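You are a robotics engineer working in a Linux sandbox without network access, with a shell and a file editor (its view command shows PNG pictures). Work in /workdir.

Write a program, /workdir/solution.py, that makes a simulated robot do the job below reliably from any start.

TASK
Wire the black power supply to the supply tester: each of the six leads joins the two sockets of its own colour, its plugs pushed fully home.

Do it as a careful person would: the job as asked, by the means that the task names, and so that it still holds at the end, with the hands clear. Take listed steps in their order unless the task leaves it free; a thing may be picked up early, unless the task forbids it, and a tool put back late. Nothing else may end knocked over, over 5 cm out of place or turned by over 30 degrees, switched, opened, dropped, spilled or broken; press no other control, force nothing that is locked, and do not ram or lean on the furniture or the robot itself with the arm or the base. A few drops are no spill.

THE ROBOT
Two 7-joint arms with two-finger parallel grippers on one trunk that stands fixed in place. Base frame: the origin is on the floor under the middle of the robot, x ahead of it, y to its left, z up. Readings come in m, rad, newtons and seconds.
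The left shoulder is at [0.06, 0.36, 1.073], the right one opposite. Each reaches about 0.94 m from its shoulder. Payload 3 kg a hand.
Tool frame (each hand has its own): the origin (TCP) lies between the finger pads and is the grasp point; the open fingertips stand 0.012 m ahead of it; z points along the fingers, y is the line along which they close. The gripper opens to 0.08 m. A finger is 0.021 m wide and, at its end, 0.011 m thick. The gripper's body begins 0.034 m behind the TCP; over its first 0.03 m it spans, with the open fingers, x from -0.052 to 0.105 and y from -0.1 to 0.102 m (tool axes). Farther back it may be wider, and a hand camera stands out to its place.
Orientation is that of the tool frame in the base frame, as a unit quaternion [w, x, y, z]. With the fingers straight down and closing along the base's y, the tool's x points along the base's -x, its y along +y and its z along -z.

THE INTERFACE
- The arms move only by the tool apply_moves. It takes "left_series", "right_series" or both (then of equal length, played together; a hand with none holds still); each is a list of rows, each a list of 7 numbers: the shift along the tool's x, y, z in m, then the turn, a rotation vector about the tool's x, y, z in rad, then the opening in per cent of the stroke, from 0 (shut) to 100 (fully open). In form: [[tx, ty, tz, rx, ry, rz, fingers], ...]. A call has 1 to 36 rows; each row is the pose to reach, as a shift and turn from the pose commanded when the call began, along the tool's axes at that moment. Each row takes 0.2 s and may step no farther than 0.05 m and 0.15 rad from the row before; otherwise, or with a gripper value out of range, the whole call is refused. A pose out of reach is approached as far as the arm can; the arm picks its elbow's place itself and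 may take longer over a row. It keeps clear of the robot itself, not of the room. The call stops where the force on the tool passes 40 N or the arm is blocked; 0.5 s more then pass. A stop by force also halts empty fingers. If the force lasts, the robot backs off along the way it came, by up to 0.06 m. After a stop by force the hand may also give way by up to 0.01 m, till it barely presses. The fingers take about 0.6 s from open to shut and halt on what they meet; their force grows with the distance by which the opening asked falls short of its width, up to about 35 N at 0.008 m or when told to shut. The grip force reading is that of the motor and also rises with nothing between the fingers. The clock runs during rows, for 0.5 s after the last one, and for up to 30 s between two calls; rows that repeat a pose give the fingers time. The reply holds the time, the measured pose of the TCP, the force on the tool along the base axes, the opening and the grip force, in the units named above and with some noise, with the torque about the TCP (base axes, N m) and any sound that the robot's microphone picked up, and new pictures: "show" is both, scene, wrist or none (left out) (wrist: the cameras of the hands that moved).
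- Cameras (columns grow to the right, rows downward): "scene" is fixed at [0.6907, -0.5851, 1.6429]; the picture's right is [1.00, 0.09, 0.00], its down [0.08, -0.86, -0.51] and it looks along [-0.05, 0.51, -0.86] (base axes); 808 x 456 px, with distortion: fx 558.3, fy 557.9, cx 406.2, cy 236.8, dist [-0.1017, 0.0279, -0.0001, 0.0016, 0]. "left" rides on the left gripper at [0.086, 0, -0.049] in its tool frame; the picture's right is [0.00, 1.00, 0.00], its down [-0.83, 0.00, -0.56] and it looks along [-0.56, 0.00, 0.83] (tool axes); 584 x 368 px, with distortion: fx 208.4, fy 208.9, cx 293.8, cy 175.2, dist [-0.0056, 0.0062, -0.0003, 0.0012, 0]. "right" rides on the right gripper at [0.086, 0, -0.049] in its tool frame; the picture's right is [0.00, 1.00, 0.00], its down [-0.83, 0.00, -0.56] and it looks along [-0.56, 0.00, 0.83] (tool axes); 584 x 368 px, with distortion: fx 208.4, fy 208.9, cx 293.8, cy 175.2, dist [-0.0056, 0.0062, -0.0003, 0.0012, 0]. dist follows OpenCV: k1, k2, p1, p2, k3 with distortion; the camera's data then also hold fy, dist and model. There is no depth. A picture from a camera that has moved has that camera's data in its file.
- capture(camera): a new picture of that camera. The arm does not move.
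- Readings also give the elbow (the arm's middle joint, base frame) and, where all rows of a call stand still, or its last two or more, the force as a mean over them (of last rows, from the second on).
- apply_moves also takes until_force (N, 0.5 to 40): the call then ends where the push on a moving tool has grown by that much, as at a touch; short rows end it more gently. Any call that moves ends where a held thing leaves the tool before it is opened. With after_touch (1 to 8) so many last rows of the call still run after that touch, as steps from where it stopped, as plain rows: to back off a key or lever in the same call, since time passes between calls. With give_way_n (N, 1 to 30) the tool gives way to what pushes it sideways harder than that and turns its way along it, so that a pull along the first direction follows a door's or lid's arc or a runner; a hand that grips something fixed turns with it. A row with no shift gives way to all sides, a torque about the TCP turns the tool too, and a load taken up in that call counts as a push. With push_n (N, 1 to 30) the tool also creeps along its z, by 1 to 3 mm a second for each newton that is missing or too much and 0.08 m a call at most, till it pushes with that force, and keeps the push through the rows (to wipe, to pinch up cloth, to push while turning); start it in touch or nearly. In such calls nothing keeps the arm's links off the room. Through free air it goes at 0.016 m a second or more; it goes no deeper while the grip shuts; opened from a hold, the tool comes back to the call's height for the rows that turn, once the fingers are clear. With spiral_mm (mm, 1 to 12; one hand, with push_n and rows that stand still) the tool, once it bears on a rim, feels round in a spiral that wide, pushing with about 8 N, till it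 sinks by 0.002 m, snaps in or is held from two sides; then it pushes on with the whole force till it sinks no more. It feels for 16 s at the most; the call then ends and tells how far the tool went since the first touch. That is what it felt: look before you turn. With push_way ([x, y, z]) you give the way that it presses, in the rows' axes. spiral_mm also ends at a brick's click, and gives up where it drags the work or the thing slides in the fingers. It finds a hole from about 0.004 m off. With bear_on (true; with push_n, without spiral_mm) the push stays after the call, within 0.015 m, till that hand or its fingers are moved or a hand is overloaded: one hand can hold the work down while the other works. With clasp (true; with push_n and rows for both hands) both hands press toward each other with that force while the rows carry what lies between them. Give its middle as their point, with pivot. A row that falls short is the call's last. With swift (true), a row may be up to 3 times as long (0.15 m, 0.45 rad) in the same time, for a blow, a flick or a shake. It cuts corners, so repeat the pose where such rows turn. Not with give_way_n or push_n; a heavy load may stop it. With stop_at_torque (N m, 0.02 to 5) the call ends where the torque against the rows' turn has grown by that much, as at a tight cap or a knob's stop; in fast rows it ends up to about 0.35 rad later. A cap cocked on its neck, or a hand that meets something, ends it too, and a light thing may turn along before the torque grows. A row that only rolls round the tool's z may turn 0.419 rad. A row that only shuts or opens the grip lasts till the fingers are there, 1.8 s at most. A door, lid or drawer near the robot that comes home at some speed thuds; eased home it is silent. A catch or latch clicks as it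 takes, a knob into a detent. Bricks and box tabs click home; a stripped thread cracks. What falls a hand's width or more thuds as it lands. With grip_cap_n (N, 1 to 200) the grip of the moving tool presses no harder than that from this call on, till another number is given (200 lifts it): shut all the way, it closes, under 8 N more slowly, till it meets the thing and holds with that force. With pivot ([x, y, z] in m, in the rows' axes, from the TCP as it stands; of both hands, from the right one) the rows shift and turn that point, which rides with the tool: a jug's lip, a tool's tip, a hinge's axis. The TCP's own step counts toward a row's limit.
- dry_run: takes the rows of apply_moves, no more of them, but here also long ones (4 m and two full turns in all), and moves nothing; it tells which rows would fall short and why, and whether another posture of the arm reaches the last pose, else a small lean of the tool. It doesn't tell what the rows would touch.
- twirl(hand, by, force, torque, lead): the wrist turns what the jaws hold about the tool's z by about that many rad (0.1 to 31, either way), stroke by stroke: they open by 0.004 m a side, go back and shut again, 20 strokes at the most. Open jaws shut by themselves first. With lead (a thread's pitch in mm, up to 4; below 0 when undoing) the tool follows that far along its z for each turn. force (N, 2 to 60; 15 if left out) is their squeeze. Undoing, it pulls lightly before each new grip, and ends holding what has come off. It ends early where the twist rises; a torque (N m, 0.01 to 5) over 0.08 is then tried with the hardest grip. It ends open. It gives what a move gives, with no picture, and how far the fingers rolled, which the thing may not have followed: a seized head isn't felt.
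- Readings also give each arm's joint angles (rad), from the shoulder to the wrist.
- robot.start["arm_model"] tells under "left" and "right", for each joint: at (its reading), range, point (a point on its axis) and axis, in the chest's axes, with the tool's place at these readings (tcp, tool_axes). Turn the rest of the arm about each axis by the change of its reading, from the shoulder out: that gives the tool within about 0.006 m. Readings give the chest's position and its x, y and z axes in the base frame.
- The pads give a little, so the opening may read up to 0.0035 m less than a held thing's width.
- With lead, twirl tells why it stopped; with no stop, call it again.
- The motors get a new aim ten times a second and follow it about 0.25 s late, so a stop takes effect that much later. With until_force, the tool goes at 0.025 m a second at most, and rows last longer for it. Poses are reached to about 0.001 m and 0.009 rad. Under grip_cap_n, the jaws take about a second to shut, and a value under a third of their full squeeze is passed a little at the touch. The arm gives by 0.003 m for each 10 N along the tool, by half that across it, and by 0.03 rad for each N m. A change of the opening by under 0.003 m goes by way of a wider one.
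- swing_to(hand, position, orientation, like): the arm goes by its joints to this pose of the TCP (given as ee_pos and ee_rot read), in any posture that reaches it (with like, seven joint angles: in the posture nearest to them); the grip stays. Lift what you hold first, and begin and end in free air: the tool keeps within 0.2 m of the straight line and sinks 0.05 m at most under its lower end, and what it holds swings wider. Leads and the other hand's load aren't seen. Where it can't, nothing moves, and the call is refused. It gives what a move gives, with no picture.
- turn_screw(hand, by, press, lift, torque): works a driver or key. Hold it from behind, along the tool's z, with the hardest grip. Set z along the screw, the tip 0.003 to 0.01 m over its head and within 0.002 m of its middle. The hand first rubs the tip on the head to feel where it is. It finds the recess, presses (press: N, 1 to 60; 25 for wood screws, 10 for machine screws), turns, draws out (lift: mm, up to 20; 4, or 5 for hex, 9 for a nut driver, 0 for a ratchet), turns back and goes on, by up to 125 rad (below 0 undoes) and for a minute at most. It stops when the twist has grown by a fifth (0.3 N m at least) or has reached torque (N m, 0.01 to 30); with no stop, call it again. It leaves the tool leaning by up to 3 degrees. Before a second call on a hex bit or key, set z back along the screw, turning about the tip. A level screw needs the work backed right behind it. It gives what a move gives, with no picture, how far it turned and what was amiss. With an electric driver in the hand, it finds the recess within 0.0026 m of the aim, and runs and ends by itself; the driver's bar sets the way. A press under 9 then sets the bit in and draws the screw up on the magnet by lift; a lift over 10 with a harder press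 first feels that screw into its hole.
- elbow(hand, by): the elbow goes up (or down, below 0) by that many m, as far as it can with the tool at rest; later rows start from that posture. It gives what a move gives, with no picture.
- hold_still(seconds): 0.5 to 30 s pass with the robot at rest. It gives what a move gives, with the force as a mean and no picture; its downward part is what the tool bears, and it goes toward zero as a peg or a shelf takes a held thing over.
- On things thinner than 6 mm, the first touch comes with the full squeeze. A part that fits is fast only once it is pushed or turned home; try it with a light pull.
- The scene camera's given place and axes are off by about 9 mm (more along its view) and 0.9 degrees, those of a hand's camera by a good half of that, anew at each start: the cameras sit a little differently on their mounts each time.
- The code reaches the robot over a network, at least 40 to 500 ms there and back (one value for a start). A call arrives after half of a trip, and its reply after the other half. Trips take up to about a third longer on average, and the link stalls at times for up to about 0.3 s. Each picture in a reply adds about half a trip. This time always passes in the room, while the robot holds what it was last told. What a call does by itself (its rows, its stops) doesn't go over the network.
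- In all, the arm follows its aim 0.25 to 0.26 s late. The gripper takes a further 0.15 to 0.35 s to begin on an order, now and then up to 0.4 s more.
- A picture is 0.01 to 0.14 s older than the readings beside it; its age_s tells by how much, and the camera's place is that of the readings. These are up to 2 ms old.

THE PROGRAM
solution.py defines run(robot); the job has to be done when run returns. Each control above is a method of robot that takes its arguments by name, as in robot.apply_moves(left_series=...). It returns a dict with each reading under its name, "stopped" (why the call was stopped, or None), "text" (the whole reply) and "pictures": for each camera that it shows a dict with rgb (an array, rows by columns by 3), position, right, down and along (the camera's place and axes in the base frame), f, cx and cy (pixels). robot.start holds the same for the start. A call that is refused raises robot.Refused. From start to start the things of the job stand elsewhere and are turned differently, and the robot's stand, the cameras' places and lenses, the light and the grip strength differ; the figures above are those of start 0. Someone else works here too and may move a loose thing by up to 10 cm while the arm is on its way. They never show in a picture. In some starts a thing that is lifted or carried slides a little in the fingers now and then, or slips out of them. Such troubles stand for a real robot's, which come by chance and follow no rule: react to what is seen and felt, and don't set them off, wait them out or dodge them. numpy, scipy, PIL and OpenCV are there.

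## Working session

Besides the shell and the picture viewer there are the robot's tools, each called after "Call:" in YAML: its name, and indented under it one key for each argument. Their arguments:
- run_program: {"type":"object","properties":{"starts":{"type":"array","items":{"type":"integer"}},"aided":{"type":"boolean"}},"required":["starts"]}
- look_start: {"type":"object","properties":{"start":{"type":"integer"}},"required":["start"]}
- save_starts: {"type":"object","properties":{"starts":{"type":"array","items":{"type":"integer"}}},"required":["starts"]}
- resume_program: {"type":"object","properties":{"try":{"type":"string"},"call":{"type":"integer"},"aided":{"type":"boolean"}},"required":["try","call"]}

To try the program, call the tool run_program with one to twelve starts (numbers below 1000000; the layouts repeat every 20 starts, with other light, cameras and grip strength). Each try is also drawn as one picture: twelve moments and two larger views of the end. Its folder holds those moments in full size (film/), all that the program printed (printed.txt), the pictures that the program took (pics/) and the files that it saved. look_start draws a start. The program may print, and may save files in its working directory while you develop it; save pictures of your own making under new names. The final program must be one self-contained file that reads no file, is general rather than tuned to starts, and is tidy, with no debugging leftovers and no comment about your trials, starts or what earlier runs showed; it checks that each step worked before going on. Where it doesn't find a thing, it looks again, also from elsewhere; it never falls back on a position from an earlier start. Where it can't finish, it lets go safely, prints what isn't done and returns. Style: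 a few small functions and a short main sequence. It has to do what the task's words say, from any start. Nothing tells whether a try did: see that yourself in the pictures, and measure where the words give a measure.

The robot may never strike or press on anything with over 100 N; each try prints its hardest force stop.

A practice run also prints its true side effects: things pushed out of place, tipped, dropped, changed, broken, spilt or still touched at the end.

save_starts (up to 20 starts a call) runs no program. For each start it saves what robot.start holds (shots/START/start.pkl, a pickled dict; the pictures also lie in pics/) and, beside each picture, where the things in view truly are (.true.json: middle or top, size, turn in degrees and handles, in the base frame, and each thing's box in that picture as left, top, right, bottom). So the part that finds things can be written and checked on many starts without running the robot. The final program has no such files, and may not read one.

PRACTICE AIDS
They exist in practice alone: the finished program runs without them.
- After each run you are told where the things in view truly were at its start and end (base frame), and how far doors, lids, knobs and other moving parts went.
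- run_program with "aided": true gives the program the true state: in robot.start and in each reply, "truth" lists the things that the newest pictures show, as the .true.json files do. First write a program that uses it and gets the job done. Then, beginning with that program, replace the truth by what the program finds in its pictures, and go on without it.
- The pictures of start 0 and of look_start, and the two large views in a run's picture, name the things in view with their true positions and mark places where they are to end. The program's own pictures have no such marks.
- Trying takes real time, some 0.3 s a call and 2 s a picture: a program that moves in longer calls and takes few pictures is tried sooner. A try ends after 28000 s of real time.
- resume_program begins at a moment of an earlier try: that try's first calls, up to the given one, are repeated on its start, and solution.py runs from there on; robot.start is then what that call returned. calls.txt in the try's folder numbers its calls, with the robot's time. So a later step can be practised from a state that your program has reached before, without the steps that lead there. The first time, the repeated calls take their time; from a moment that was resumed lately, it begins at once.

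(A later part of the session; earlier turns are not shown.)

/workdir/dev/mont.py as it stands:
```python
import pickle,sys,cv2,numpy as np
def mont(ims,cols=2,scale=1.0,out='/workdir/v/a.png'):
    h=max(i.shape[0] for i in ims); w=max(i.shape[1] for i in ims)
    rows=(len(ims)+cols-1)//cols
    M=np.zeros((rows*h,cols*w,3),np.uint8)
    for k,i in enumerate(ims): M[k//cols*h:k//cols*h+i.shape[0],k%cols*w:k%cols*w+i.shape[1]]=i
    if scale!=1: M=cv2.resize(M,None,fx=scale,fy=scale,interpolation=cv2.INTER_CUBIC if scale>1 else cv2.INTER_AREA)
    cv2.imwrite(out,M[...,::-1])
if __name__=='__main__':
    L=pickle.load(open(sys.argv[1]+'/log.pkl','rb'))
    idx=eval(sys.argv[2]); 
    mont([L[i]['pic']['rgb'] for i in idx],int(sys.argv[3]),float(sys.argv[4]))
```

```bash
cd /workdir; for s in 14 16 18 19; do echo "=== $s"; dev/s 011_start$s 105 | sed 's/ pull .005//; s/ False / /'; done
```

```text
=== 14

s0 v11] PICK white tester [-.058 .264 -.195] 30 .056
s0 v12] SETBACK the fingers came down on something
s0 v12] SETBACK the right arm fell short of its goal
s1 v17] PICK white tester [-.058 .263 -.216 ] 35 .056 OK [ .010 .003 -.
s2 v24] PICK white supply [-.089 .272 .724] 30 .057 OK [ . -.000 .000
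s3 v31] PICK blue tester [-.051 .071 -.190] 40 .026 OK [-.001 -.000 -.
s4 v38] HAUL blue supply 7 [-.074 .129 .016 -.235] to [-.072 .228 .175] pull .016 lift .06
s4 v39] SETBACK the fingers came down on something
s5 v44] HAUL blue supply 10 [-.086 .135 .02 -.266] to [-.108 .228 .175] pull .032 lift .04
s5 v45] SETBACK the fingers came down on something
s6 v50] HAUL blue supply 22 [-.184 .127 .014 .411] to [-.12 .072 .524] lift .02
s7 v56] PICK blue supply [-.073 .091 .731] 30 .024 OK [-.000 -.001 -.
s8 v63] HAUL green supply 18 [-.136 -.22 .011 -.006] to [-.096 -.216 -.873] lift .02
s9 v69] HAUL green supply 8 [-.131 -.172 .013 -.74 ] to [-.18 -.24 -.873] lift .02
s10 v75] HAUL green supply 8 [-.21 -.195 .012 -.954] to [-.168 -.204 -.524] lift .02
s11 v81] PICK green supply [-.164 -.202 -.620] 30 .028 OK [-.001 -.001 -.000
s12 v88] PICK green tester [-.219 -.104 -1.671] 30 .024 OK [-.001 -.001 -.003
s13 v95] PICK yellow tester [-.048 -.147 -.477 ] 30 .029 OK [-.001 -.001 .000
s14 v102] HAUL yellow supply 12 [-.125 -.019 .017 1.978] to [-.096 -.156 -.698] lift .02
s14 v103] apply_moves thud None []
s15 v108] PICK yellow supply [-.134 -.156 -1.443] 30 .032 OK [-.004 -. -.001
s16 v115] HAUL purple tester 7 [-.128 -.037 .011 -.22 ] to [-.108 -.108 -.349] pull .032 lift .02
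s17 v121] HAUL purple supply 16 [-.192 .019 .014 -.102] to [-.18 . .698] lift .02
s18 v127] PICK purple tester [-.108 -.096 .301] 30 .035 OK [-.000 -.001 .000
s19 v134] HAUL purple supply 8 [-.182 -.014 .012 1.309] to [-.228 .036 .873] pull .016 lift .02
s19 v135] apply_moves thud None []
s20 v140] PICK purple supply [-.232 .070 1.679] 30 .035 OK [-.001 -.001 .000
s21 v147] HAUL red tester 7 [-.193 .088 .011 -.282] to [-.192 -.012 -.524] pull .056 lift .02
s22 v153] PICK red tester [-.192 -.014 -.713] 30 .035 OK [-.001 -.001 -.001
s23 v160] HAUL red supply 9 [-.164 .145 .011 1.184] to [-.24 .276 1.222] pull .072 lift .04
s23 v161] SETBACK the fingers came down on something
s24 v166] HAUL red supply 20 [-.202 .066 .011 .636] to [-.216 .012 1.222] lift .02
s25 v172] PICK red supply [-.167 .001 1.184] 30 .035
s25 v173] CRASH limit
s25 v173] cpu 178.318
=== 16

s0 v12] PICK white tester [-.097 .248 -.237] 30 .052 OK [ .008 .003 .000
s1 v19] PICK white supply [-.095 .267 .757] 30 .053 OK [-.000 .001 .000
s2 v26] HAUL blue supply 8 [-.122 .099 .012 .374] to [-.132 .096 .175] pull .032 lift .02
s3 v32] PICK blue tester [-.088 .074 .455] 30 .028 OK [-.001 -.000 .000
s4 v39] HAUL blue supply 14 [-.147 .096 .014 .708] to [-.168 .084 .698] lift .02
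s5 v45] PICK blue supply [-.227 .145 1.354] 30 .028 OK [-.001 -.000 .000
s6 v52] HAUL green supply 7 [-.088 -.177 .014 -.721] to [-.084 -.18 -.698] lift .02
s7 v58] HAUL green supply 8 [-.103 -.165 .014 -.47 ] to [-.144 .036 .698] lift .04
s8 v64] PICK green supply [-.142 .038 .831] 30 .028 OK [-.001 -.000 .000
s9 v71] PICK green tester [-.143 -.116 -1.451] 30 .024 OK [ .002 -.000 -.004
s10 v78] HAUL yellow supply 32 [-.26 -.023 .014 1.464] to [-.096 -.12 -.873] lift .02
s11 v84] PICK yellow tester [-.118 -.100 -.699] 30 .032 OK [-.001 .000 .000
s12 v91] HAUL yellow supply 28 [-.196 .079 .011 .11 ] to [-.144 -.12 -1.396] lift .02
s13 v97] HAUL yellow supply 20 [-.129 .055 .012 -.935] to [-.144 -.084 -.698] lift .02
s13 v98] hauled [ .9 1.5 -.2] .003
s14 v103] HAUL yellow supply 22 [-.153 .064 .011 -.746] to [-.108 -.072 -.524] lift .02
s14 v104] apply_moves pop, pop None []
s14 v109] GONE supply green
s14 v109] GONE tester green
s15 v109] PICK green supply [-.103 .167 .624] 30 .02
s15 v111] pushed [-.005 .001 .001
s15 v112] pushed [-.003 .001 .001
s15 v112] pushed [-.003 .001 .001
s15 v112] SETBACK the green plug does not latch in the supply
s16 v117] HAUL green tester 11 [-.121 .004 .019 -.759] to [-.084 -.132 -.698] lift .02
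s16 v118] SETBACK the fingers missed the green cable
s17 v123] HAUL green tester 10 [-.119 -.003 .016 -.797] to [-.12 -.132 -.873] lift .04
s18 v129] PICK green tester [-.110 -.124 -.790] 30 .028
s18 v130] SETBACK the fingers closed to .019 m on the green plug
s19 v135] PICK green tester [-.108 -.123 -.718 ] 35 .028
s19 v136] SETBACK the fingers closed to .020 m on the green plug
s20 v141] HAUL green supply 12 [-.14 .114 .034 .738] to [-.18 .3 .524] lift .09
s21 v147] HAUL green tester 12 [-.204 .024 .012 -.925] to [-.18 -.096 -.698] pull .072 lift .04
s22 v153] HAUL green tester 10 [-.234 -.037 .017 -.644] to [-.096 -.096 -.349] pull .064 lift .04
s23 v159] HAUL green tester 10 [-.164 -.064 .017 -.692] to [-.168 -.216 -1.047] pull .016 lift .04
s24 v165] PICK green tester [-.170 -.200 -1.177] 30 .028 OK [-.001 . .001
s25 v172] HAUL green supply 16 [-.214 .107 .012 -1.491] to [-.228 .084 1.396] lift .02
s26 v178] PICK green supply [-.215 .105 1.360] 35 .028 OK [-.002 -.000 -.005
s27 v185] HAUL yellow supply 24 [-.15 -.137 .011 .101] to [-.072 -.156 -.524] lift .02
s27 v186] hauled [-1.9 2.3 -.8] .003
s28 v191] HAUL yellow supply 18 [-.173 -.041 .011 -.773] to [-.12 -.144 -.175] lift .02
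s28 v192] hauled [-.1 .7 -.5] .003
s29 v197] PICK yellow supply [-.079 -.147 -.603] 30 .032 OK [-.000 -.000 .000
s30 v204] SETBACK stop row 11 (left hand): the arm was blocked (forearm on something outside); the comman
s30 v204] CRASH limit
s30 v204] cpu 212.132
=== 18

s0 v11] PICK white tester [-.108 .265 -.135] 30 .056 OK [ .003 .001 .000
s1 v23] PICK white supply [-.100 .285 .821] 30 .057 OK [ .014 -.002 .000
s2 v30] PICK blue supply [-.052 .089 .146] 40 .021
s2 v31] SETBACK the fingers came down on something
s3 v36] PICK blue supply [-.052 .091 .208] 40 .021 OK [ .002 -.003 .000
s4 v43] PICK blue tester [-.072 .073 -.705] 30 .027 OK [-.001 -.000 .000
s5 v50] HAUL green supply 24 [-.172 -.218 .011 .081] to [-.096 -.228 -1.047] lift .02
s6 v56] HAUL green supply 7 [-.105 -.177 .018 -.467] to [-.18 -.252 -1.396] lift .02
s7 v62] PICK green tester [-.184 -.250 -1.396] 30 .028 OK [-.003 -.000 .000
s8 v69] PICK green supply [-.118 -.193 -.874] 30 .028 OK [-.002 -.001 .000
s9 v76] PICK yellow supply [-.080 -.099 .196] 30 .027 OK [-.001 -.000 .000
s10 v83] HAUL yellow tester 9 [-.141 .033 .023 1.709] to [-.144 -.072 -1.396] lift .02
s11 v89] PICK yellow tester [-.150 -.036 -1.531] 30 .028 OK [-.001 -.000 .001
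s12 v96] HAUL purple supply True 26 [-.288 -.003 .014 .437] to [-.18 .036 1.222] lift .02
s13 v102] PICK purple tester [-.099 .007 .952] 30 .031 OK [ .002 -.002 .000
s14 v109] PICK purple supply [-.146 .047 1.245] 30 .035 OK [-.001 -.001 .000
s15 v116] HAUL red tester True 26 [-.252 .102 .014 -.037] to [-.216 .036 1.396] lift .02
s16 v122] HAUL red tester 7 [-.186 -.019 .012 1.1 ] to [-.24 .072 1.047] lift .02
s17 v128] PICK red tester [-.171 .053 .808 ] 30 .035 OK [-.000 -.000 .000
s18 v135] PICK red supply [-.237 .088 2.020] 30 .035 OK [-.001 -.000 .000
s19 v142] DONE 12 []
s19 v142] cpu 129.951
=== 19

s0 v12] PICK white tester [-.104 .239 -.346] 30 .056 OK [ .004 .001 -.000
s1 v19] PICK white supply [-.082 .272 .711] 30 .057 OK [ .000 .000 .000
s2 v30] HAUL blue supply 7 [-.085 .083 .014 .063] to [-.096 .228 .349] lift .06
s3 v36] PICK blue supply [-.094 .231 .480] 30 .027 OK [-.001 .000 .000
s4 v43] HAUL blue tester 7 [-.074 .075 .015 -.184] to [-.084 .048 -.349] lift .02
s5 v49] PICK blue tester [-.092 .034 -.792] 30 .024 OK [-.000 .000 .000
s6 v56] HAUL green supply 26 [-.122 -.295 .057 1.42 ] to [-.156 -.108 -1.047] lift .02
s7 v62] PICK green tester [-.148 -.123 -.639] 30 .028
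s7 v64] SETBACK the green plug sits askew in the fingers
s8 v69] PICK green tester [-.145 -.121 -.490] 35 .028
s8 v71] SETBACK the green plug sits askew in the fingers
s9 v76] PICK green tester [-.141 -.120 -.390] 35 .028 OK [.003 .000 .002
s10 v83] HAUL green supply 11 [-.118 -.063 .012 -.297] to [-.072 -.168 -.524] lift .02
s11 v89] HAUL green supply 26 [-.195 -.037 .026 .356] to [-.084 -.132 -.698] lift .02
s11 v90] hauled [ 3.4 1.6 -.4] .004
s12 v95] HAUL green supply 12 [-.12 -.051 .017 -.87 ] to [-.096 -.192 -.698] lift .02
s13 v101] PICK green supply [-.097 -.182 -.995] 30 .028 OK [ .000 .000 -.000
s14 v108] HAUL yellow tester 7 [-.14 -.054 .011 1.072] to [-.108 -.048 .698] lift .02
s15 v114] PICK yellow supply [-.138 -.002 1.049] 30 .028 OK [ .000 .000 -.000
s16 v121] HAUL yellow tester 8 [-.123 .016 .015 -1.224] to [-.144 -.084 -1.047] lift .02
s17 v127] HAUL yellow tester 7 [-.126 .001 .012 -1.402] to [-.108 -.084 -.873] lift .02
s18 v133] HAUL yellow tester 11 [-.137 .024 .012 -1.392] to [-.18 -.084 -1.571] lift .02
s19 v139] HAUL yellow tester 8 [-.154 .012 .014 1.64 ] to [-.144 -.084 -1.047] lift .02
s19 v140] apply_moves thud None []
s20 v145] HAUL yellow tester 12 [-.128 .04 .013 -1.238] to [-.108 -.084 -1.222] lift .02
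s21 v151] HAUL yellow tester 7 [-.116 -.017 .014 -1.372] to [-.216 -.072 -1.571] lift .02
s22 v157] HAUL purple supply True 26 [-.238 .066 .014 -.047] to [-.12 .012 -.873] lift .02
s23 v163] HAUL purple supply 7 [-.128 .058 .012 -.757] to [-.132 -.06 -.698] lift .02
s24 v169] PICK purple supply [-.110 -.016 -.453] 30 .035 OK [-.001 .000 .000
s25 v176] HAUL purple tester 7 [-.153 .061 .019 1.489] to [-.18 -.024 -.873] lift .02
s25 v177] apply_moves thud None []
s26 v182] HAUL purple tester 10 [-.155 .071 .023 -1.396] to [-.12 -.096 -1.047] lift .02
s27 v188] HAUL purple tester 10 [-.121 .026 .017 -1.249] to [-.096 -.12 -.873] lift .02
s28 v194] HAUL purple tester 10 [-.108 .033 .02 -1.093] to [-.132 -.132 -.873] pull .032 lift .02
s28 v195] CRASH limit
s28 v195] cpu 212.846
```

```bash
cd /workdir/dev; cat sc.py; cat lib.py | head -120
```

```text
from lib import *
import lib
lib.note=lambda *a: None
run=sys.argv[1]; L=loadlog(run); ims=[]
for k in eval(sys.argv[2]):
    crew,scene=load_scene(run,k,L)
    trails=[];plugs=[]
    for c in sys.argv[3:]:
        try: ends=scene.ends(c)
        except Setback: ends=[]
        trails+=[e.trail for e in ends]; plugs+=[(c,e.plug) for e in ends if e.plug is not None]
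    a=draw_scene(scene,trails,plugs)[60:,:720]
    v=scene.views
    b=np.vstack([v[2].picture['rgb'],np.hstack([cv2.resize(v[j].picture['rgb'],(292,184),interpolation=cv2.INTER_AREA) for j in (1,4)])])[:550]
    im=np.hstack([a,b]); cv2.putText(im,'s%d v%d'%(k,pickle.load(open(f'/workdir/runs/{run}/scenes.pkl','rb'))[k]['views'][0]),(5,20),0,0.6,(0,255,255),2); ims.append(im)
mont(ims,1,1.0)
import os,glob,sys,pickle,json,time
sys.path.insert(0,'/workdir/dev')
from mont import mont
exec(compile(''.join(open(f).read() for f in sorted(glob.glob('/workdir/src/[a-z]_*.py'))),'sol','exec'))
PAL=np.array([dict(white=[255,255,255],blue=[40,90,255],green=[0,200,0],red=[255,0,0],yellow=[255,220,0],purple=[170,50,220])[c] for c in COLOURS]+[[90,40,40],[30,30,30]],np.uint8)
def note(*a): print(*a)
def truth_error(*a): return ''
def labimg(v): return PAL[v.labels]
def start(i): return pickle.load(open(f'/workdir/shots/{i}/start.pkl','rb'))
def rpose(r,h):
    return pose(r[h+'_ee_pos'],Rotation.from_quat(np.roll(r[h+'_ee_rot'],-1)).as_rotvec())
def loadlog(run):
    L=pickle.load(open(f'/workdir/runs/{run}/log.pkl','rb'))
    for e in L: e['pic']=dict(e['pic'],rgb=cv2.imdecode(e['pic']['rgb'],1))
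    return L
def view_of(e,mount=None): return View(e['pic'],e['mount'] if mount is None else mount,e['tool'],e['width'])
def truth_plugs(truth,colour):
    return [level(t['centre'],np.radians(t['yaw']+90))@shift(0.0125) for t in truth if t['name']==colour+' plug']
def draw_plug(img,v,colour,plug,k=1,col=(0,255,255)):
    for part in plug_parts(colour):
        h=cv2.convexHull(np.round((v.project(carry(plug,part))*k+(k-1)/2)*16).astype(np.int32))
        cv2.polylines(img,[h],True,col,1,cv2.LINE_AA,4)
class FakeRobot:
    def __init__(s,i): s.start=start(i%20)
def fake_crew(i,tester,supply,filled=()):
    c=Crew(FakeRobot(i)); c.bench.panels=dict(tester=level(tester[:3],tester[3]),supply=level(supply[:3],supply[3])); c.bench.filled=set(filled); return c
np.set_printoptions(suppress=True,linewidth=200,precision=3)
def draw_scene(scene,trails=(),plugs=(),tools=(),k=1000):
    F=scene.bench.frame; pts=seen_from(F,scene.points); col=scene.colours.astype(int)
    im=np.zeros((int(.48*k)+int(.13*k),int(.82*k),3),np.uint8)+40
    px=lambda p:(int((0.41-p[1])*k),int((0.13-p[0])*k))
    o=np.argsort(pts[:,2])
    for p,c in zip(pts[o],col[o]):
        s=0.45+0.55*min(1,p[2]/0.05)
        cv2.circle(im,px(p),1,(PAL[c]*s).tolist(),-1)
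        cv2.circle(im,(px(p)[0],int((.6-p[2])*k)),1,PAL[c].tolist(),-1)
    for foot,size in scene.bench.cases():
        c=seen_from(F,carry(foot,np.array([(-.5,-.5,0),(.5,-.5,0),(.5,.5,0),(-.5,.5,0)])*size))
        cv2.polylines(im,[np.array([px(p) for p in c])],True,(150,150,150),1)
    for t in trails:
        for p in seen_from(F,t): cv2.circle(im,px(p),1,(0,255,255),-1)
        cv2.circle(im,px(seen_from(F,t)[0]),4,(0,255,255),1)
    for colour,plug in plugs:
        for part in plug_parts(colour)[:3]:
            cv2.polylines(im,[cv2.convexHull(np.array([px(p) for p in seen_from(F,carry(plug,part))],np.int32))],True,(255,128,0),1)
    for tool,op in tools:
        for part in finger_parts(op)[::2]:
            cv2.polylines(im,[cv2.convexHull(np.array([px(p) for p in seen_from(F,carry(tool,part))],np.int32))],True,(255,0,255),1)
    return im
def load_scene(run,k,L=None):
    L=L or loadlog(run); S=pickle.load(open(f'/workdir/runs/{run}/scenes.pkl','rb'))[k]
    P=S['panels']; crew=fake_crew(int(run.split('start')[1]),vector_of(P['tester'])[[0,1,2,5]],vector_of(P['supply'])[[0,1,2,5]],S['filled'])
    crew.bench.tray=S['tray']
    return crew,Scene(crew.bench,[view_of(L[i]) for i in S['views']])
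```

```bash
cd /workdir/dev; python3 sc.py 011_start5 "[9,10,17]" yellow && cp ../v/a.png ../v/b.png && python3 sc.py 011_start19 "[15,16,21]" yellow
```

```text
(no output)
```

View /workdir/v/b.png

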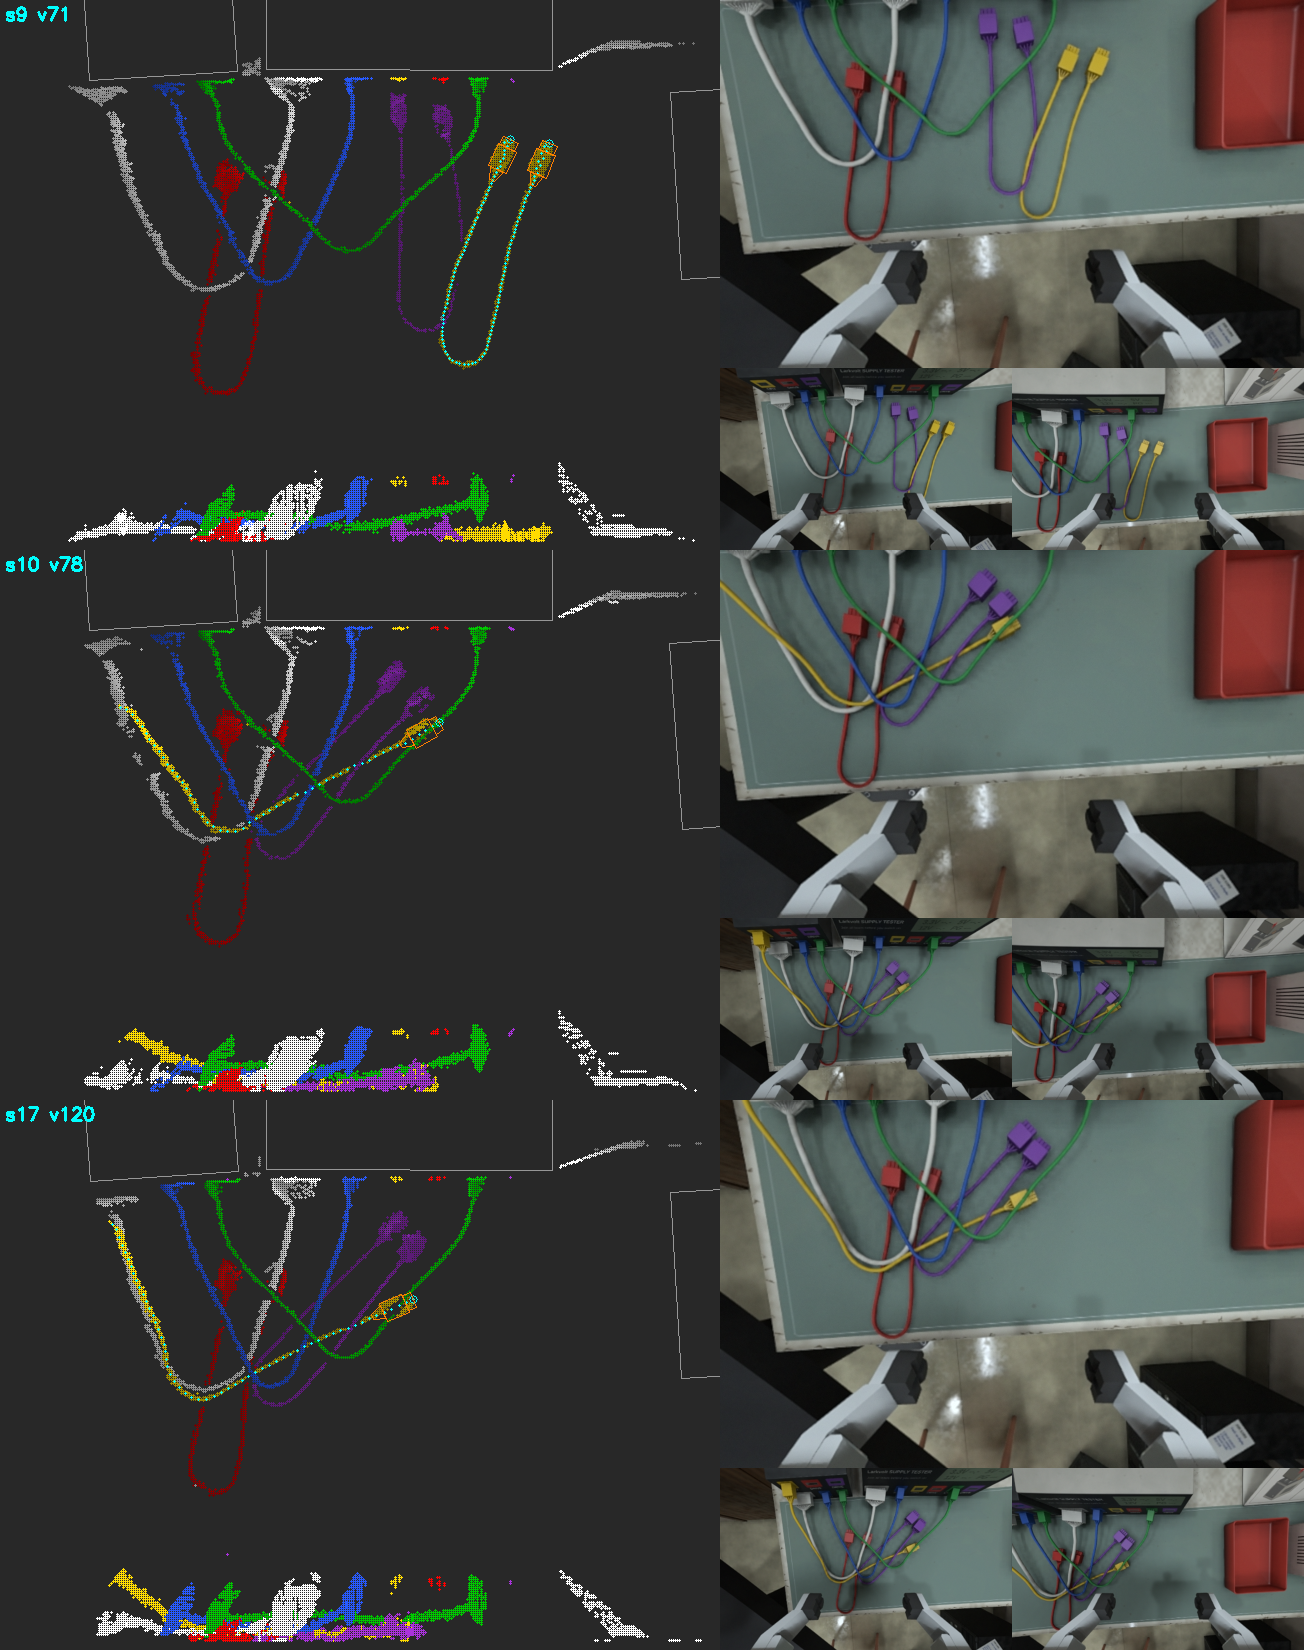

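View /workdir/v/a.png

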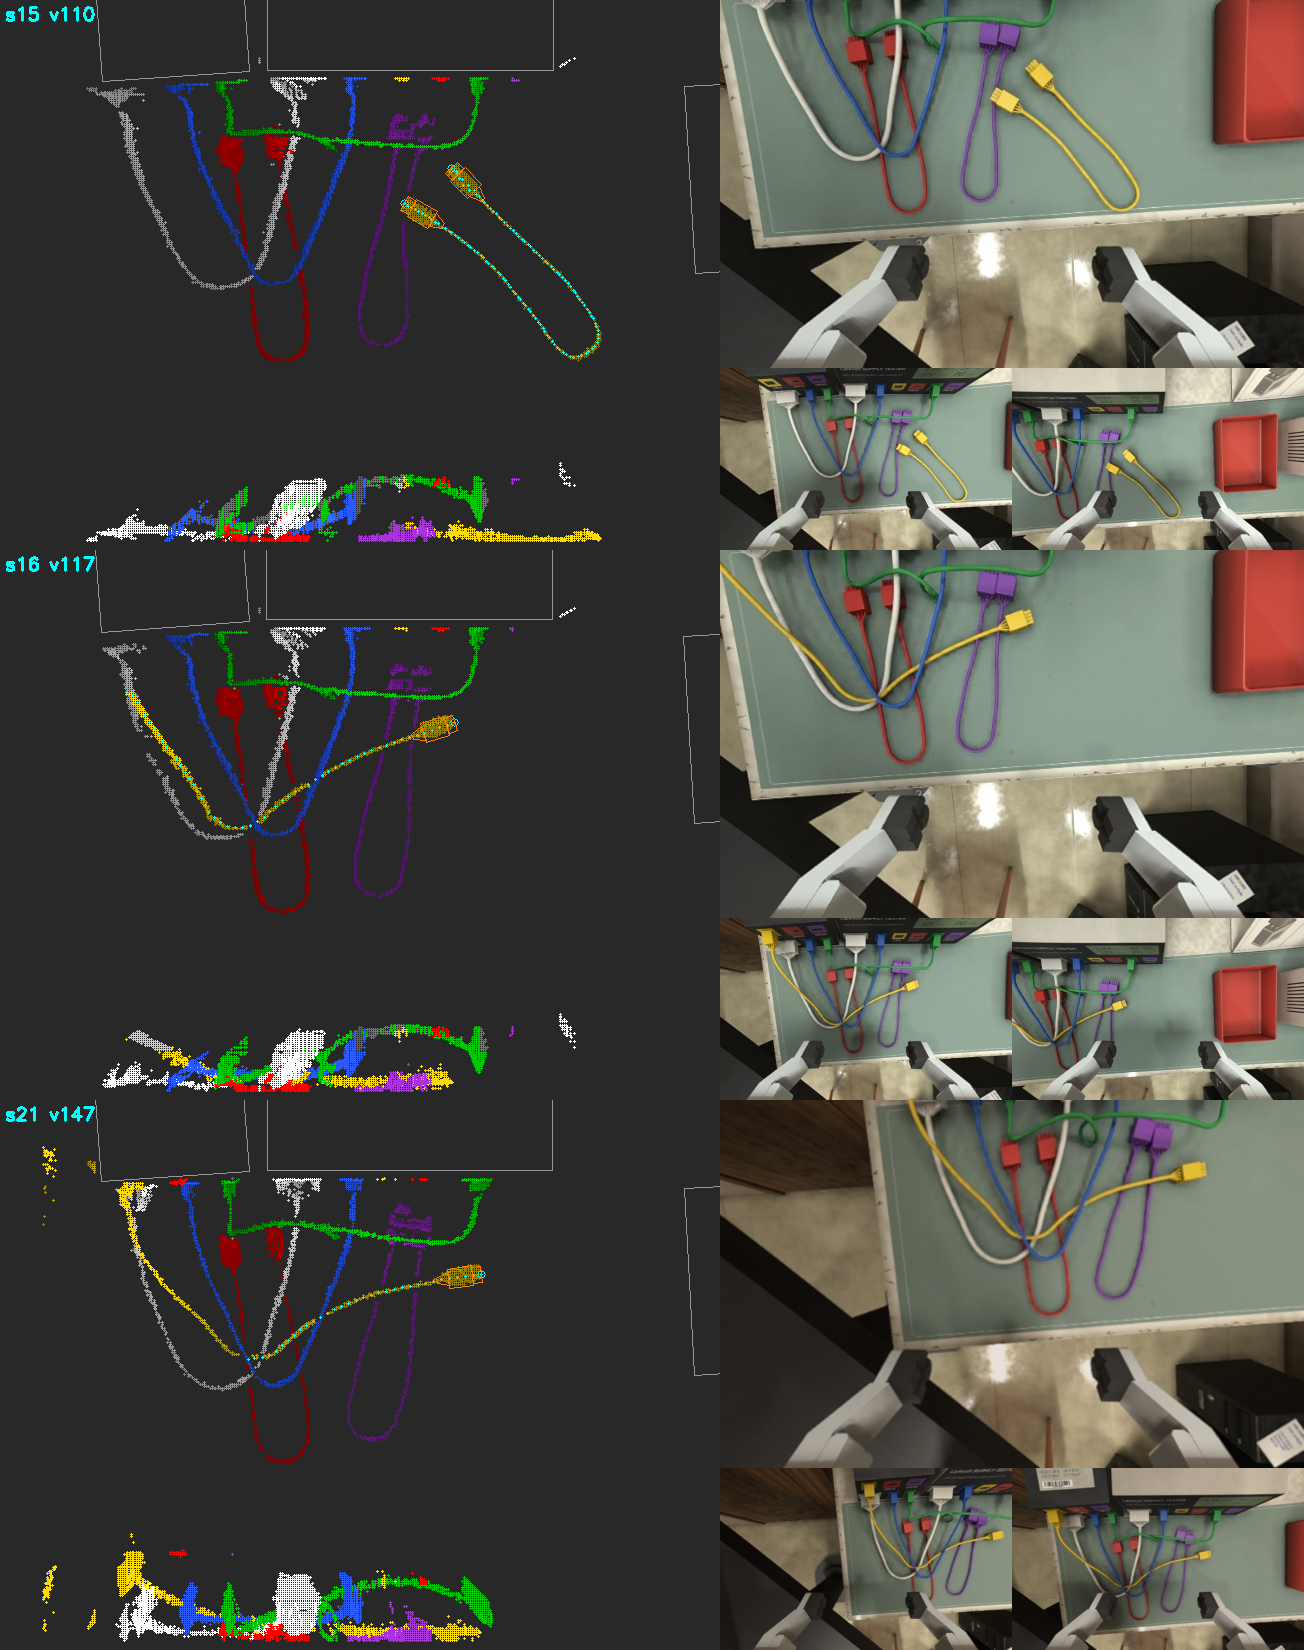

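```bash
cd /workdir; for s in 2 3 4 7 14 16 18; do echo "== $s"; grep -B2 -A1 "passe\|force on the tool was\|40 N\|force stop\|too high\|exceed" runs/011_start$s/notes.txt | cut -c1-190 | head -8; done; grep -h "apply_moves" runs/011_start*/notes.txt | sed -E 's/^\[[^]]*\]//; s/row [0-9]+//; s/[0-9.]+/N/g; s/(left|right)//' | cut -c1-110 | sort | uniq -c | sort -rn | head -20
```

```text
== 2
[316 662 v77] HAUL yellow supply False 11 [-0.178 -0.122  0.011 -0.666] to [-0.084 -0.132 -0.349] pull 0.005 lift 0.02
[323 673 v78] pinch 0.0167 True [ 0.0011  0.0005 -0.0013] 0.752 [-0.1 -0.4  3.4]
[324 674 v78]    apply_moves None stopped in row 1 (right hand): the force on the tool passed its limit at 40 N (the readings are from after the []
[324 674 v78]   width 0.0123
--
[535 1149 v129] travel right False 0.0007 [ 1.2  0.2 -0.6  2.6  2.1  0.   1.3]
[535 1149 v129] HAUL red tester True 26 [-0.304  0.161  0.014 -0.455] to [-0.24   0.084  1.396] pull 0.005 lift 0.02
[542 1160 v130]    apply_moves None stopped in row 8 (right hand): the force on the tool passed its limit at 40 N (the readings are from after the []
== 3
[543 1096 v132] travel right False 0.0019 [ 0.4  0.3 -0.1  2.4  1.3  0.2  1.5]
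[543 1096 v132] HAUL purple supply False 16 [-0.178 -0.017  0.014 -0.059] to [-0.192 -0.12   1.222] pull 0.005 lift 0.02
[550 1108 v133]    apply_moves None stopped in row 8 (right hand): the force on the tool passed its limit at 40 N (the readings are from after the []
[550 1108 v133] pinch 0.0184 False [-0.0004 -0.0025 -0.002 ] 0.7555 [-1.1  0.6  0.5]
== 4
[294 600 v73] travel right False 0.0032 [ 0.5  0.  -0.1  2.7  0.4  0.5  0.8]
[294 600 v73] HAUL green supply False 18 [-0.258  0.155  0.012  1.724] to [-0.156  0.06  -0.698] pull 0.005 lift 0.02
[301 612 v74]    apply_moves None stopped in row 8 (right hand): the force on the tool passed its limit at 40 N (the readings are from after the []
[301 612 v74] pinch 0.0165 False [ 0.0002 -0.0012 -0.0012] 0.754 [-0.3 -0.9  0.4]
== 7
[391 835 v91] HAUL purple supply False 10 [-0.169 -0.002  0.011  0.265] to [-0.108 -0.108 -0.349] pull 0.0562 lift 0.02
[398 847 v92] pinch 0.0168 True [-0.0011 -0.0004 -0.0007] 0.7522 [-0.7 -1.3  0.9]
[399 848 v92]    apply_moves None stopped in row 1 (right hand): the force on the tool passed its limit at 40 N (the readings are from after the []
[399 848 v92]   width 0.0105
--
[474 1002 v109] travel right True 0.001 [-0.6  0.6  0.9  2.2 -0.7  0.7 -3.3]
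[474 1002 v109] HAUL purple supply True 11 [-0.184  0.026  0.011  0.137] to [-0.144 -0.12  -0.524] pull 0.0722 lift 0.02
[481 1014 v110]    apply_moves None stopped in row 8 (right hand): the force on the tool passed its limit at 40 N (the readings are from after the []
== 14
[173 370 v50] HAUL blue supply False 22 [-0.184  0.127  0.014  0.411] to [-0.12   0.072  0.524] pull 0.005 lift 0.02
[180 384 v51] pinch 0.0102 True [ 0.0011 -0.0005 -0.0012] 0.7561 [-1.8 -0.4  5.9]
[181 385 v51]    apply_moves None stopped in row 1 (right hand): the force on the tool passed its limit at 40 N (the readings are from after the []
[181 385 v51]   width 0.0055
--
[470 1142 v115] HAUL purple tester False 7 [-0.128 -0.037  0.011 -0.22 ] to [-0.108 -0.108 -0.349] pull 0.0324 lift 0.02
[477 1156 v116] pinch 0.0168 True [-0.0004  0.0007 -0.0014] 0.752 [-1.5 -1.   4.9]
[478 1157 v116]    apply_moves None stopped in row 1 (right hand): the force on the tool passed its limit at 40 N (the readings are from after the []
== 16
[747 1544 v185] HAUL yellow supply False 24 [-0.15  -0.137  0.011  0.101] to [-0.072 -0.156 -0.524] pull 0.005 lift 0.02
[754 1556 v186] pinch 0.0196 True [-0.0003  0.0001 -0.0012] 0.7522 [-0.4 -0.5  1.6]
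[755 1558 v186]    apply_moves None stopped in row 1 (left hand): the force on the tool passed its limit at 40 N (the readings are from after the  []
[755 1558 v186]   width 0.0034
--
[771 1590 v191] HAUL yellow supply False 18 [-0.173 -0.041  0.011 -0.773] to [-0.12  -0.144 -0.175] pull 0.005 lift 0.02
[778 1602 v192] pinch 0.0275 True [-0.0005  0.0002 -0.0011] 0.7521 [-0.7 -0.4  0.2]
[779 1603 v192]    apply_moves None stopped in row 1 (left hand): the force on the tool passed its limit at 40 N (the readings are from after the  []
== 18
[25 52 v12] plug white 0.9014 0.9231 [-0.1102  0.2653  0.0067 -0.0061 -0.0714 -0.1386] err [ 0.1  0.5 -0.3] -0 tilt 90
[25 52 v12] plug white 0.7224 0.6218 [-0.1     0.336   0.0073  0.0227  0.0774 -0.1444] err [-0.4  2.7  0.3] -0 tilt 90
[28 61 v12]    apply_moves None stopped in row 8 (right hand): the force on the tool passed its limit at 40 N (the readings are from after the []
[28 61 v12] pinch 0.0567 False [ 0.0008 -0.0003  0.0002] 0.7557 [0.4 0.5 0.4]
--
[32 76 v13] track tester 96 [-0.0001  0.0002  0.0013]
[37 88 v13] ready [-0.0131 -0.0004  0.0004  0.0008  0.0007 -0.003 ] [-0.9  0.1 -0.4]
[38 92 v13]    apply_moves snap stopped in row 4 (right hand): the force on the tool passed its limit at 40 N (the readings are from after the ['the right tool went since the first touch: [0
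    121     apply_moves None stopped in  ( hand): the force on the tool changed by as much as was asked; the commanded
    112     apply_moves snap stopped in  ( hand): it sank and bears again, or is held from two sides; the commanded po
     12     apply_moves None stopped in  ( hand): the force on the tool passed its limit at N N (the readings are from
      4     apply_moves thud None []
      3     apply_moves None stopped in  ( hand): the held thing left the tool; the commanded pose is now the measured
      3     apply_moves None stopped in  ( hand): it sank and bears again, or is held from two sides; the commanded po
      1     apply_moves snap stopped in  ( hand): the force on the tool passed its limit at N N (the readings are from
      1     apply_moves pop, pop None []
      1     apply_moves pop None []
      1     apply_moves None stopped in  ( hand): the arm was blocked (forearm on something outside); the commanded po
```

```bash
cd /workdir; ls runs/011_start2; grep -n "40 N" runs/011_start2/calls.txt | cut -c1-400 | head; sed -n 320,326p runs/011_start2/calls.txt | cut -c1-250; grep -A12 "v84\] track\|v83\] PICK" runs/011_start13/notes.txt | cut -c1-200 | tail -22
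```

```text
calls.txt
film
film.png
log.pkl
notes.txt
pics
printed.txt
scenes.pkl
solution.py
320 668.9 s apply_moves
321 669.8 s apply_moves
322 671.0 s apply_moves
323 673.2 s apply_moves
324 674.2 s apply_moves
325 675.4 s apply_moves
326 676.8 s apply_moves
[323 603 v83] PICK green supply [-0.1083 -0.1844 -0.7597] 30 0.028
[324 604 v84] plug green 0.8396 0.8587 [-0.1091 -0.1826  0.0071  0.0576 -0.1036 -0.7277] 
[328 614 v84] pinch 0.028 True [ 0.0017  0.0006 -0.0002] 0.7573 [-0.2  0.1  0. ]
[329 615 v84]   width 0.0149 0.016
[331 635 v85] sight [-1.1 -0.6  0.6] 0.0149
[331 635 v85] hold 0.7857 [-0.4  0.2 -5.4] [ 0.1  1.6 -0.1] 
[331 635 v85] track supply 84 [ 0.0002 -0.0004 -0.0015]
[336 646 v85] ready [-0.0132  0.0006  0.001   0.0089  0.     -0.0012] [-0.6  0.  -1.1]
[337 653 v85]    apply_moves None stopped in row 4 (left hand): it sank and bears again, or is held from two sides; the commanded pose is now th ['the left tool went since the first touch: [0.0013, 0.
[337 653 v85] pushed False [-0.0046 -0.0019  0.001  -0.0088 -0.0013 -0.006 ] [0.2 1.  0.4]
[339 655 v85]    apply_moves None stopped in row 1 (left hand): the force on the tool changed by as much as was asked; the commanded pose now li []
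[340 656 v85]    apply_moves None stopped in row 1 (left hand): the force on the tool changed by as much as was asked; the commanded pose now li []
[341 657 v85]    apply_moves None stopped in row 1 (left hand): the force on the tool changed by as much as was asked; the commanded pose now li []
```

```bash
cd /workdir/dev; python3 sc.py 011_start0 "[9,10,11,13]" green
```

```text
(no output)
```

View /workdir/v/a.png

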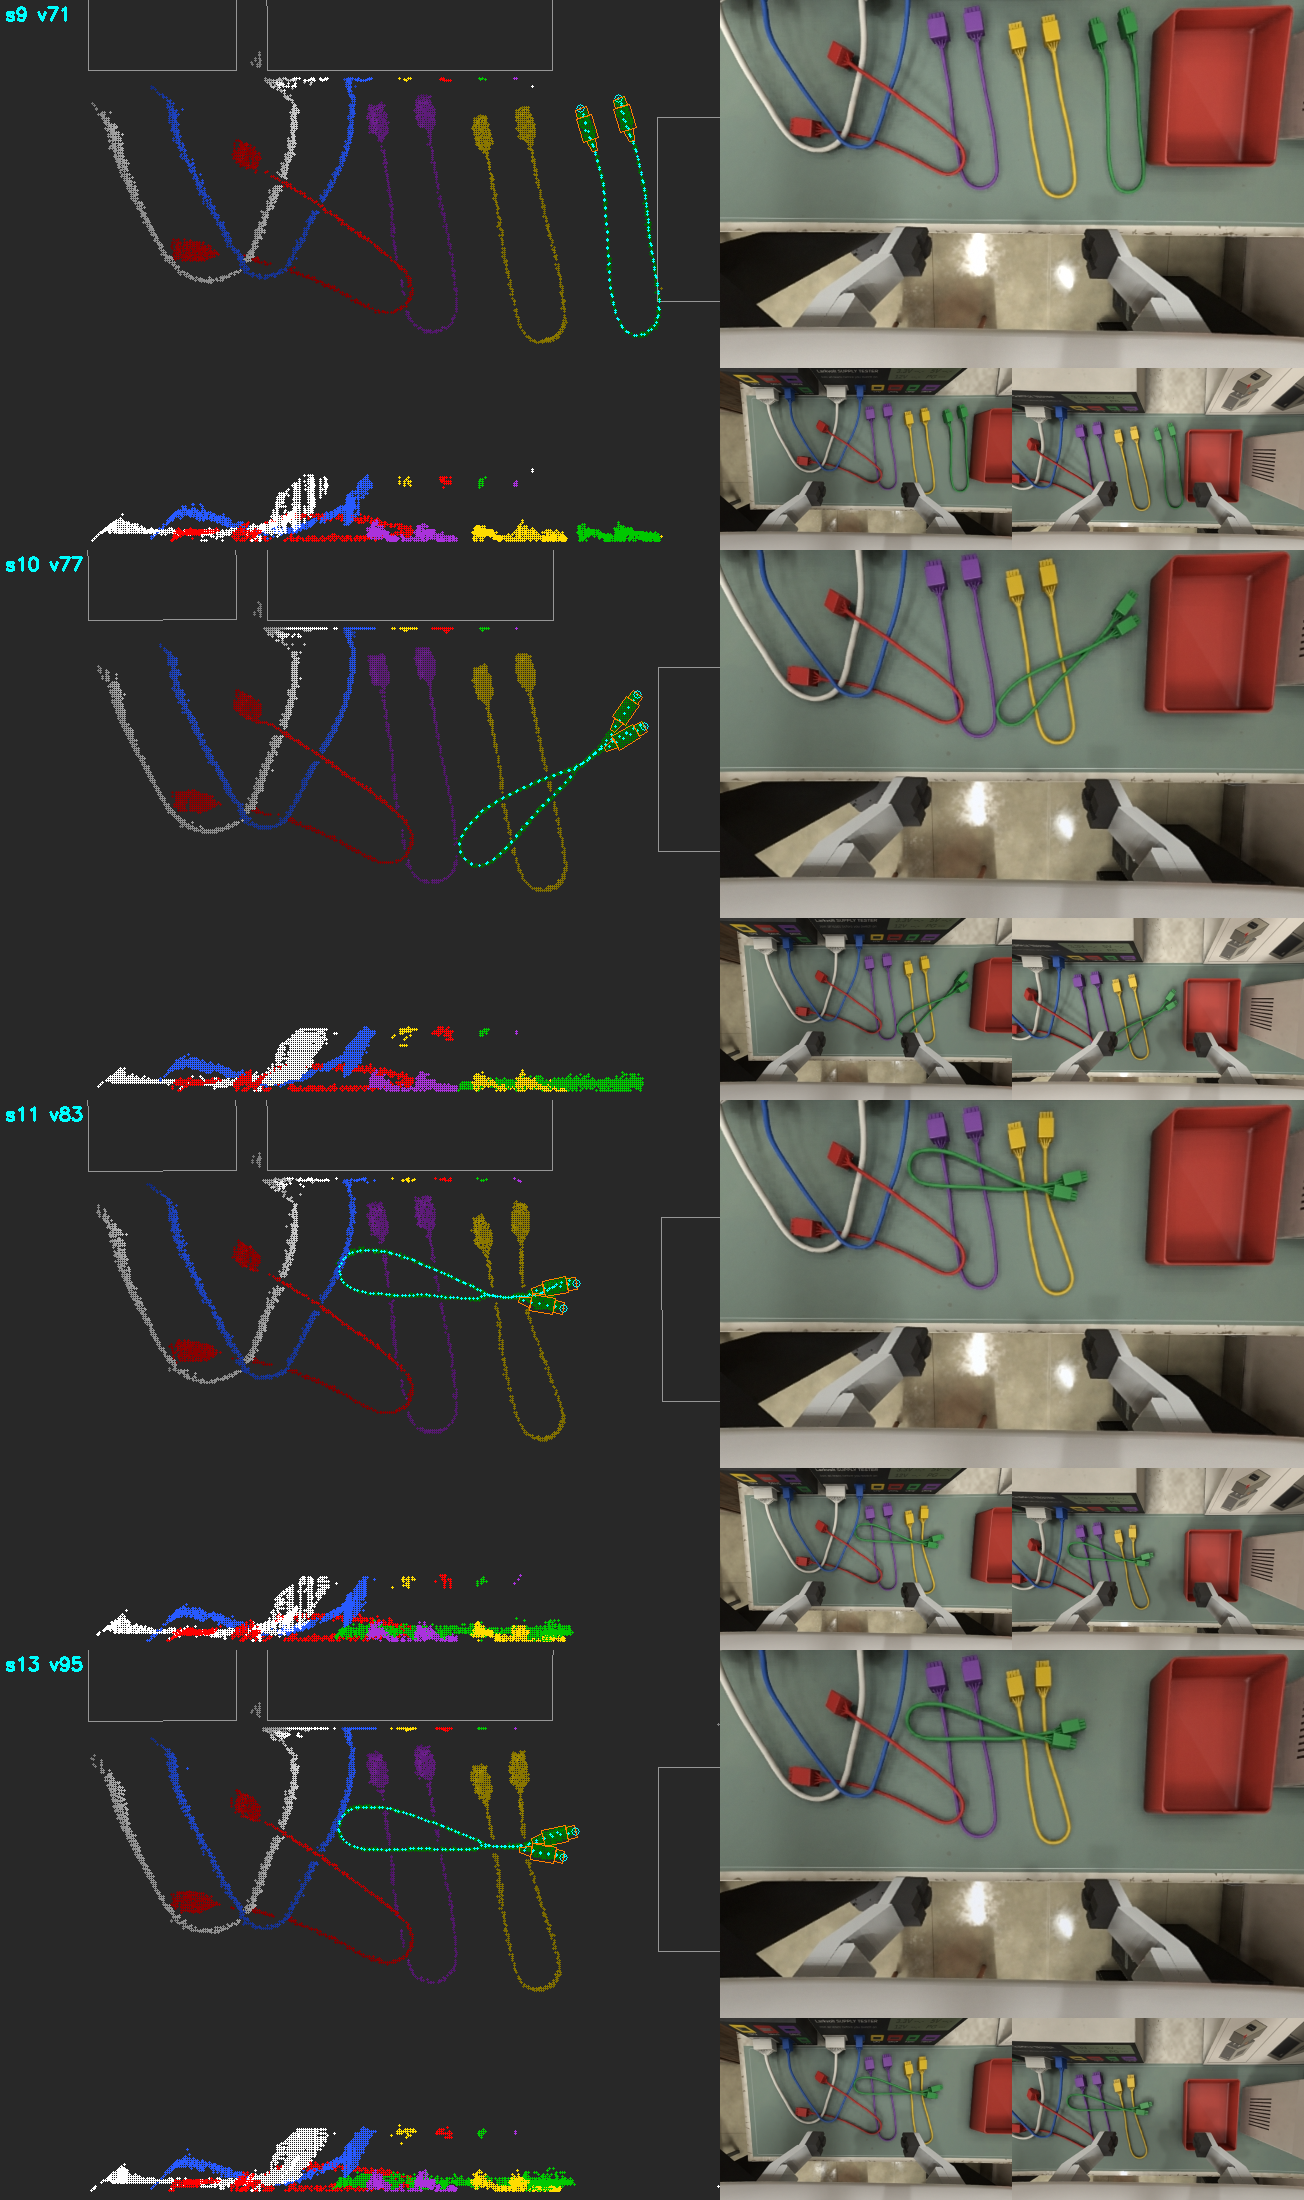

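```bash
cd /workdir; grep -B5 -A2 "pop" runs/011_start16/notes.txt runs/011_start7/notes.txt | cut -c22-200; grep -B3 -A1 "blocked" runs/011_start16/notes.txt | cut -c1-220; grep -B1 -A2 "thud" runs/011_start14/notes.txt | cut -c1-160; cd dev; python3 sc.py 011_start16 "[11,12,14,15]" yellow
```

```text
s.txt-[403 794 v103]   plan 0.3079 22
s.txt-[404 803 v103] travel left False 0.0022 [-0.6  0.7  0.8  2.  -0.7  0.8 -1.7]
s.txt-[404 803 v103] HAUL yellow supply False 22 [-0.153  0.064  0.011 -0.746] to [-0.108 -0.072 -0.524] pull 0.005 lift 0.02
s.txt-[411 815 v104] pinch 0.0177 True [ 0.0009  0.0005 -0.0005] 0.7521 [0.9 0.9 1.7]
s.txt-[412 816 v104]   width 0.0034
s.txt:[413 822 v104]    apply_moves pop, pop None []
s.txt-[413 822 v104]   hauled True [0.2 1.5 0. ] 0.0034
s.txt-[414 824 v104]    apply_moves None stopped in row 1 (left hand): the force on the tool changed by as much as was asked; the commanded pose now li []

.txt-[765 1612 v182] HAUL red supply False 18 [-0.309 -0.058  0.023 -0.219] to [-0.24   0.012 -1.571] pull 0.005 lift 0.02
.txt-[771 1622 v183] pinch 0.02 True [0.0018 0.0012 0.0012] 0.7641 [ 0.5 -0.4 -0.4]
.txt-[772 1623 v183]   width 0.0034
.txt-[773 1633 v183]    apply_moves None stopped in row 16 (right hand): the force on the tool changed by as much as was asked; the commanded pose now  []
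.txt-[773 1633 v183]   hauled False [ 2.1 -0.6 -0.5] 0.0034
.txt:[776 1637 v183]    apply_moves pop None []
.txt-[777 1642 v183] travel right False 0.0045 [ 0.7  0.4 -0.5  2.1  1.1  0.5  1.7]
.txt-[787 1652 v188] SURVEY -0.0936 -0.1 1.0 right
[824 1698 v204]   grips supply 35 [0.0485 0.0031] False True -0.0041
[824 1698 v204]   grips supply 40 [0.0485 0.0031] False True -0.0046
[824 1698 v204]   plan 0.1725 11
[825 1708 v204]    apply_moves None stopped in row 11 (left hand): the arm was blocked (forearm on something outside); the commanded pose is now t []
[825 1708 v204] SETBACK the left arm was stopped: stopped in row 11 (left hand): the arm was blocked (forearm on something outside); the commanded pose is now the measured one
[826 1708 v204] CRASH limit
[419 1003 v103]   hauled True [ 0.   0.3 -0.6] 0.0036
[423 1013 v103]    apply_moves thud None []
[423 1013 v103] travel right False 0.0011 [ 0.4  0.2 -0.1  2.3  1.   0.3  1.7]
[433 1027 v108] SURVEY 0.0156 0.0 1.0 right
--
[555 1341 v135]   hauled True [-1.   0.9 -0.6] 0.0036
[559 1350 v135]    apply_moves thud None []
[559 1350 v135] travel right False 0.0009 [ 0.6  0.3 -0.4  2.2  1.1  0.4  1.7]
[569 1364 v140] SURVEY -0.0744 -0.05 1.0 right
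```

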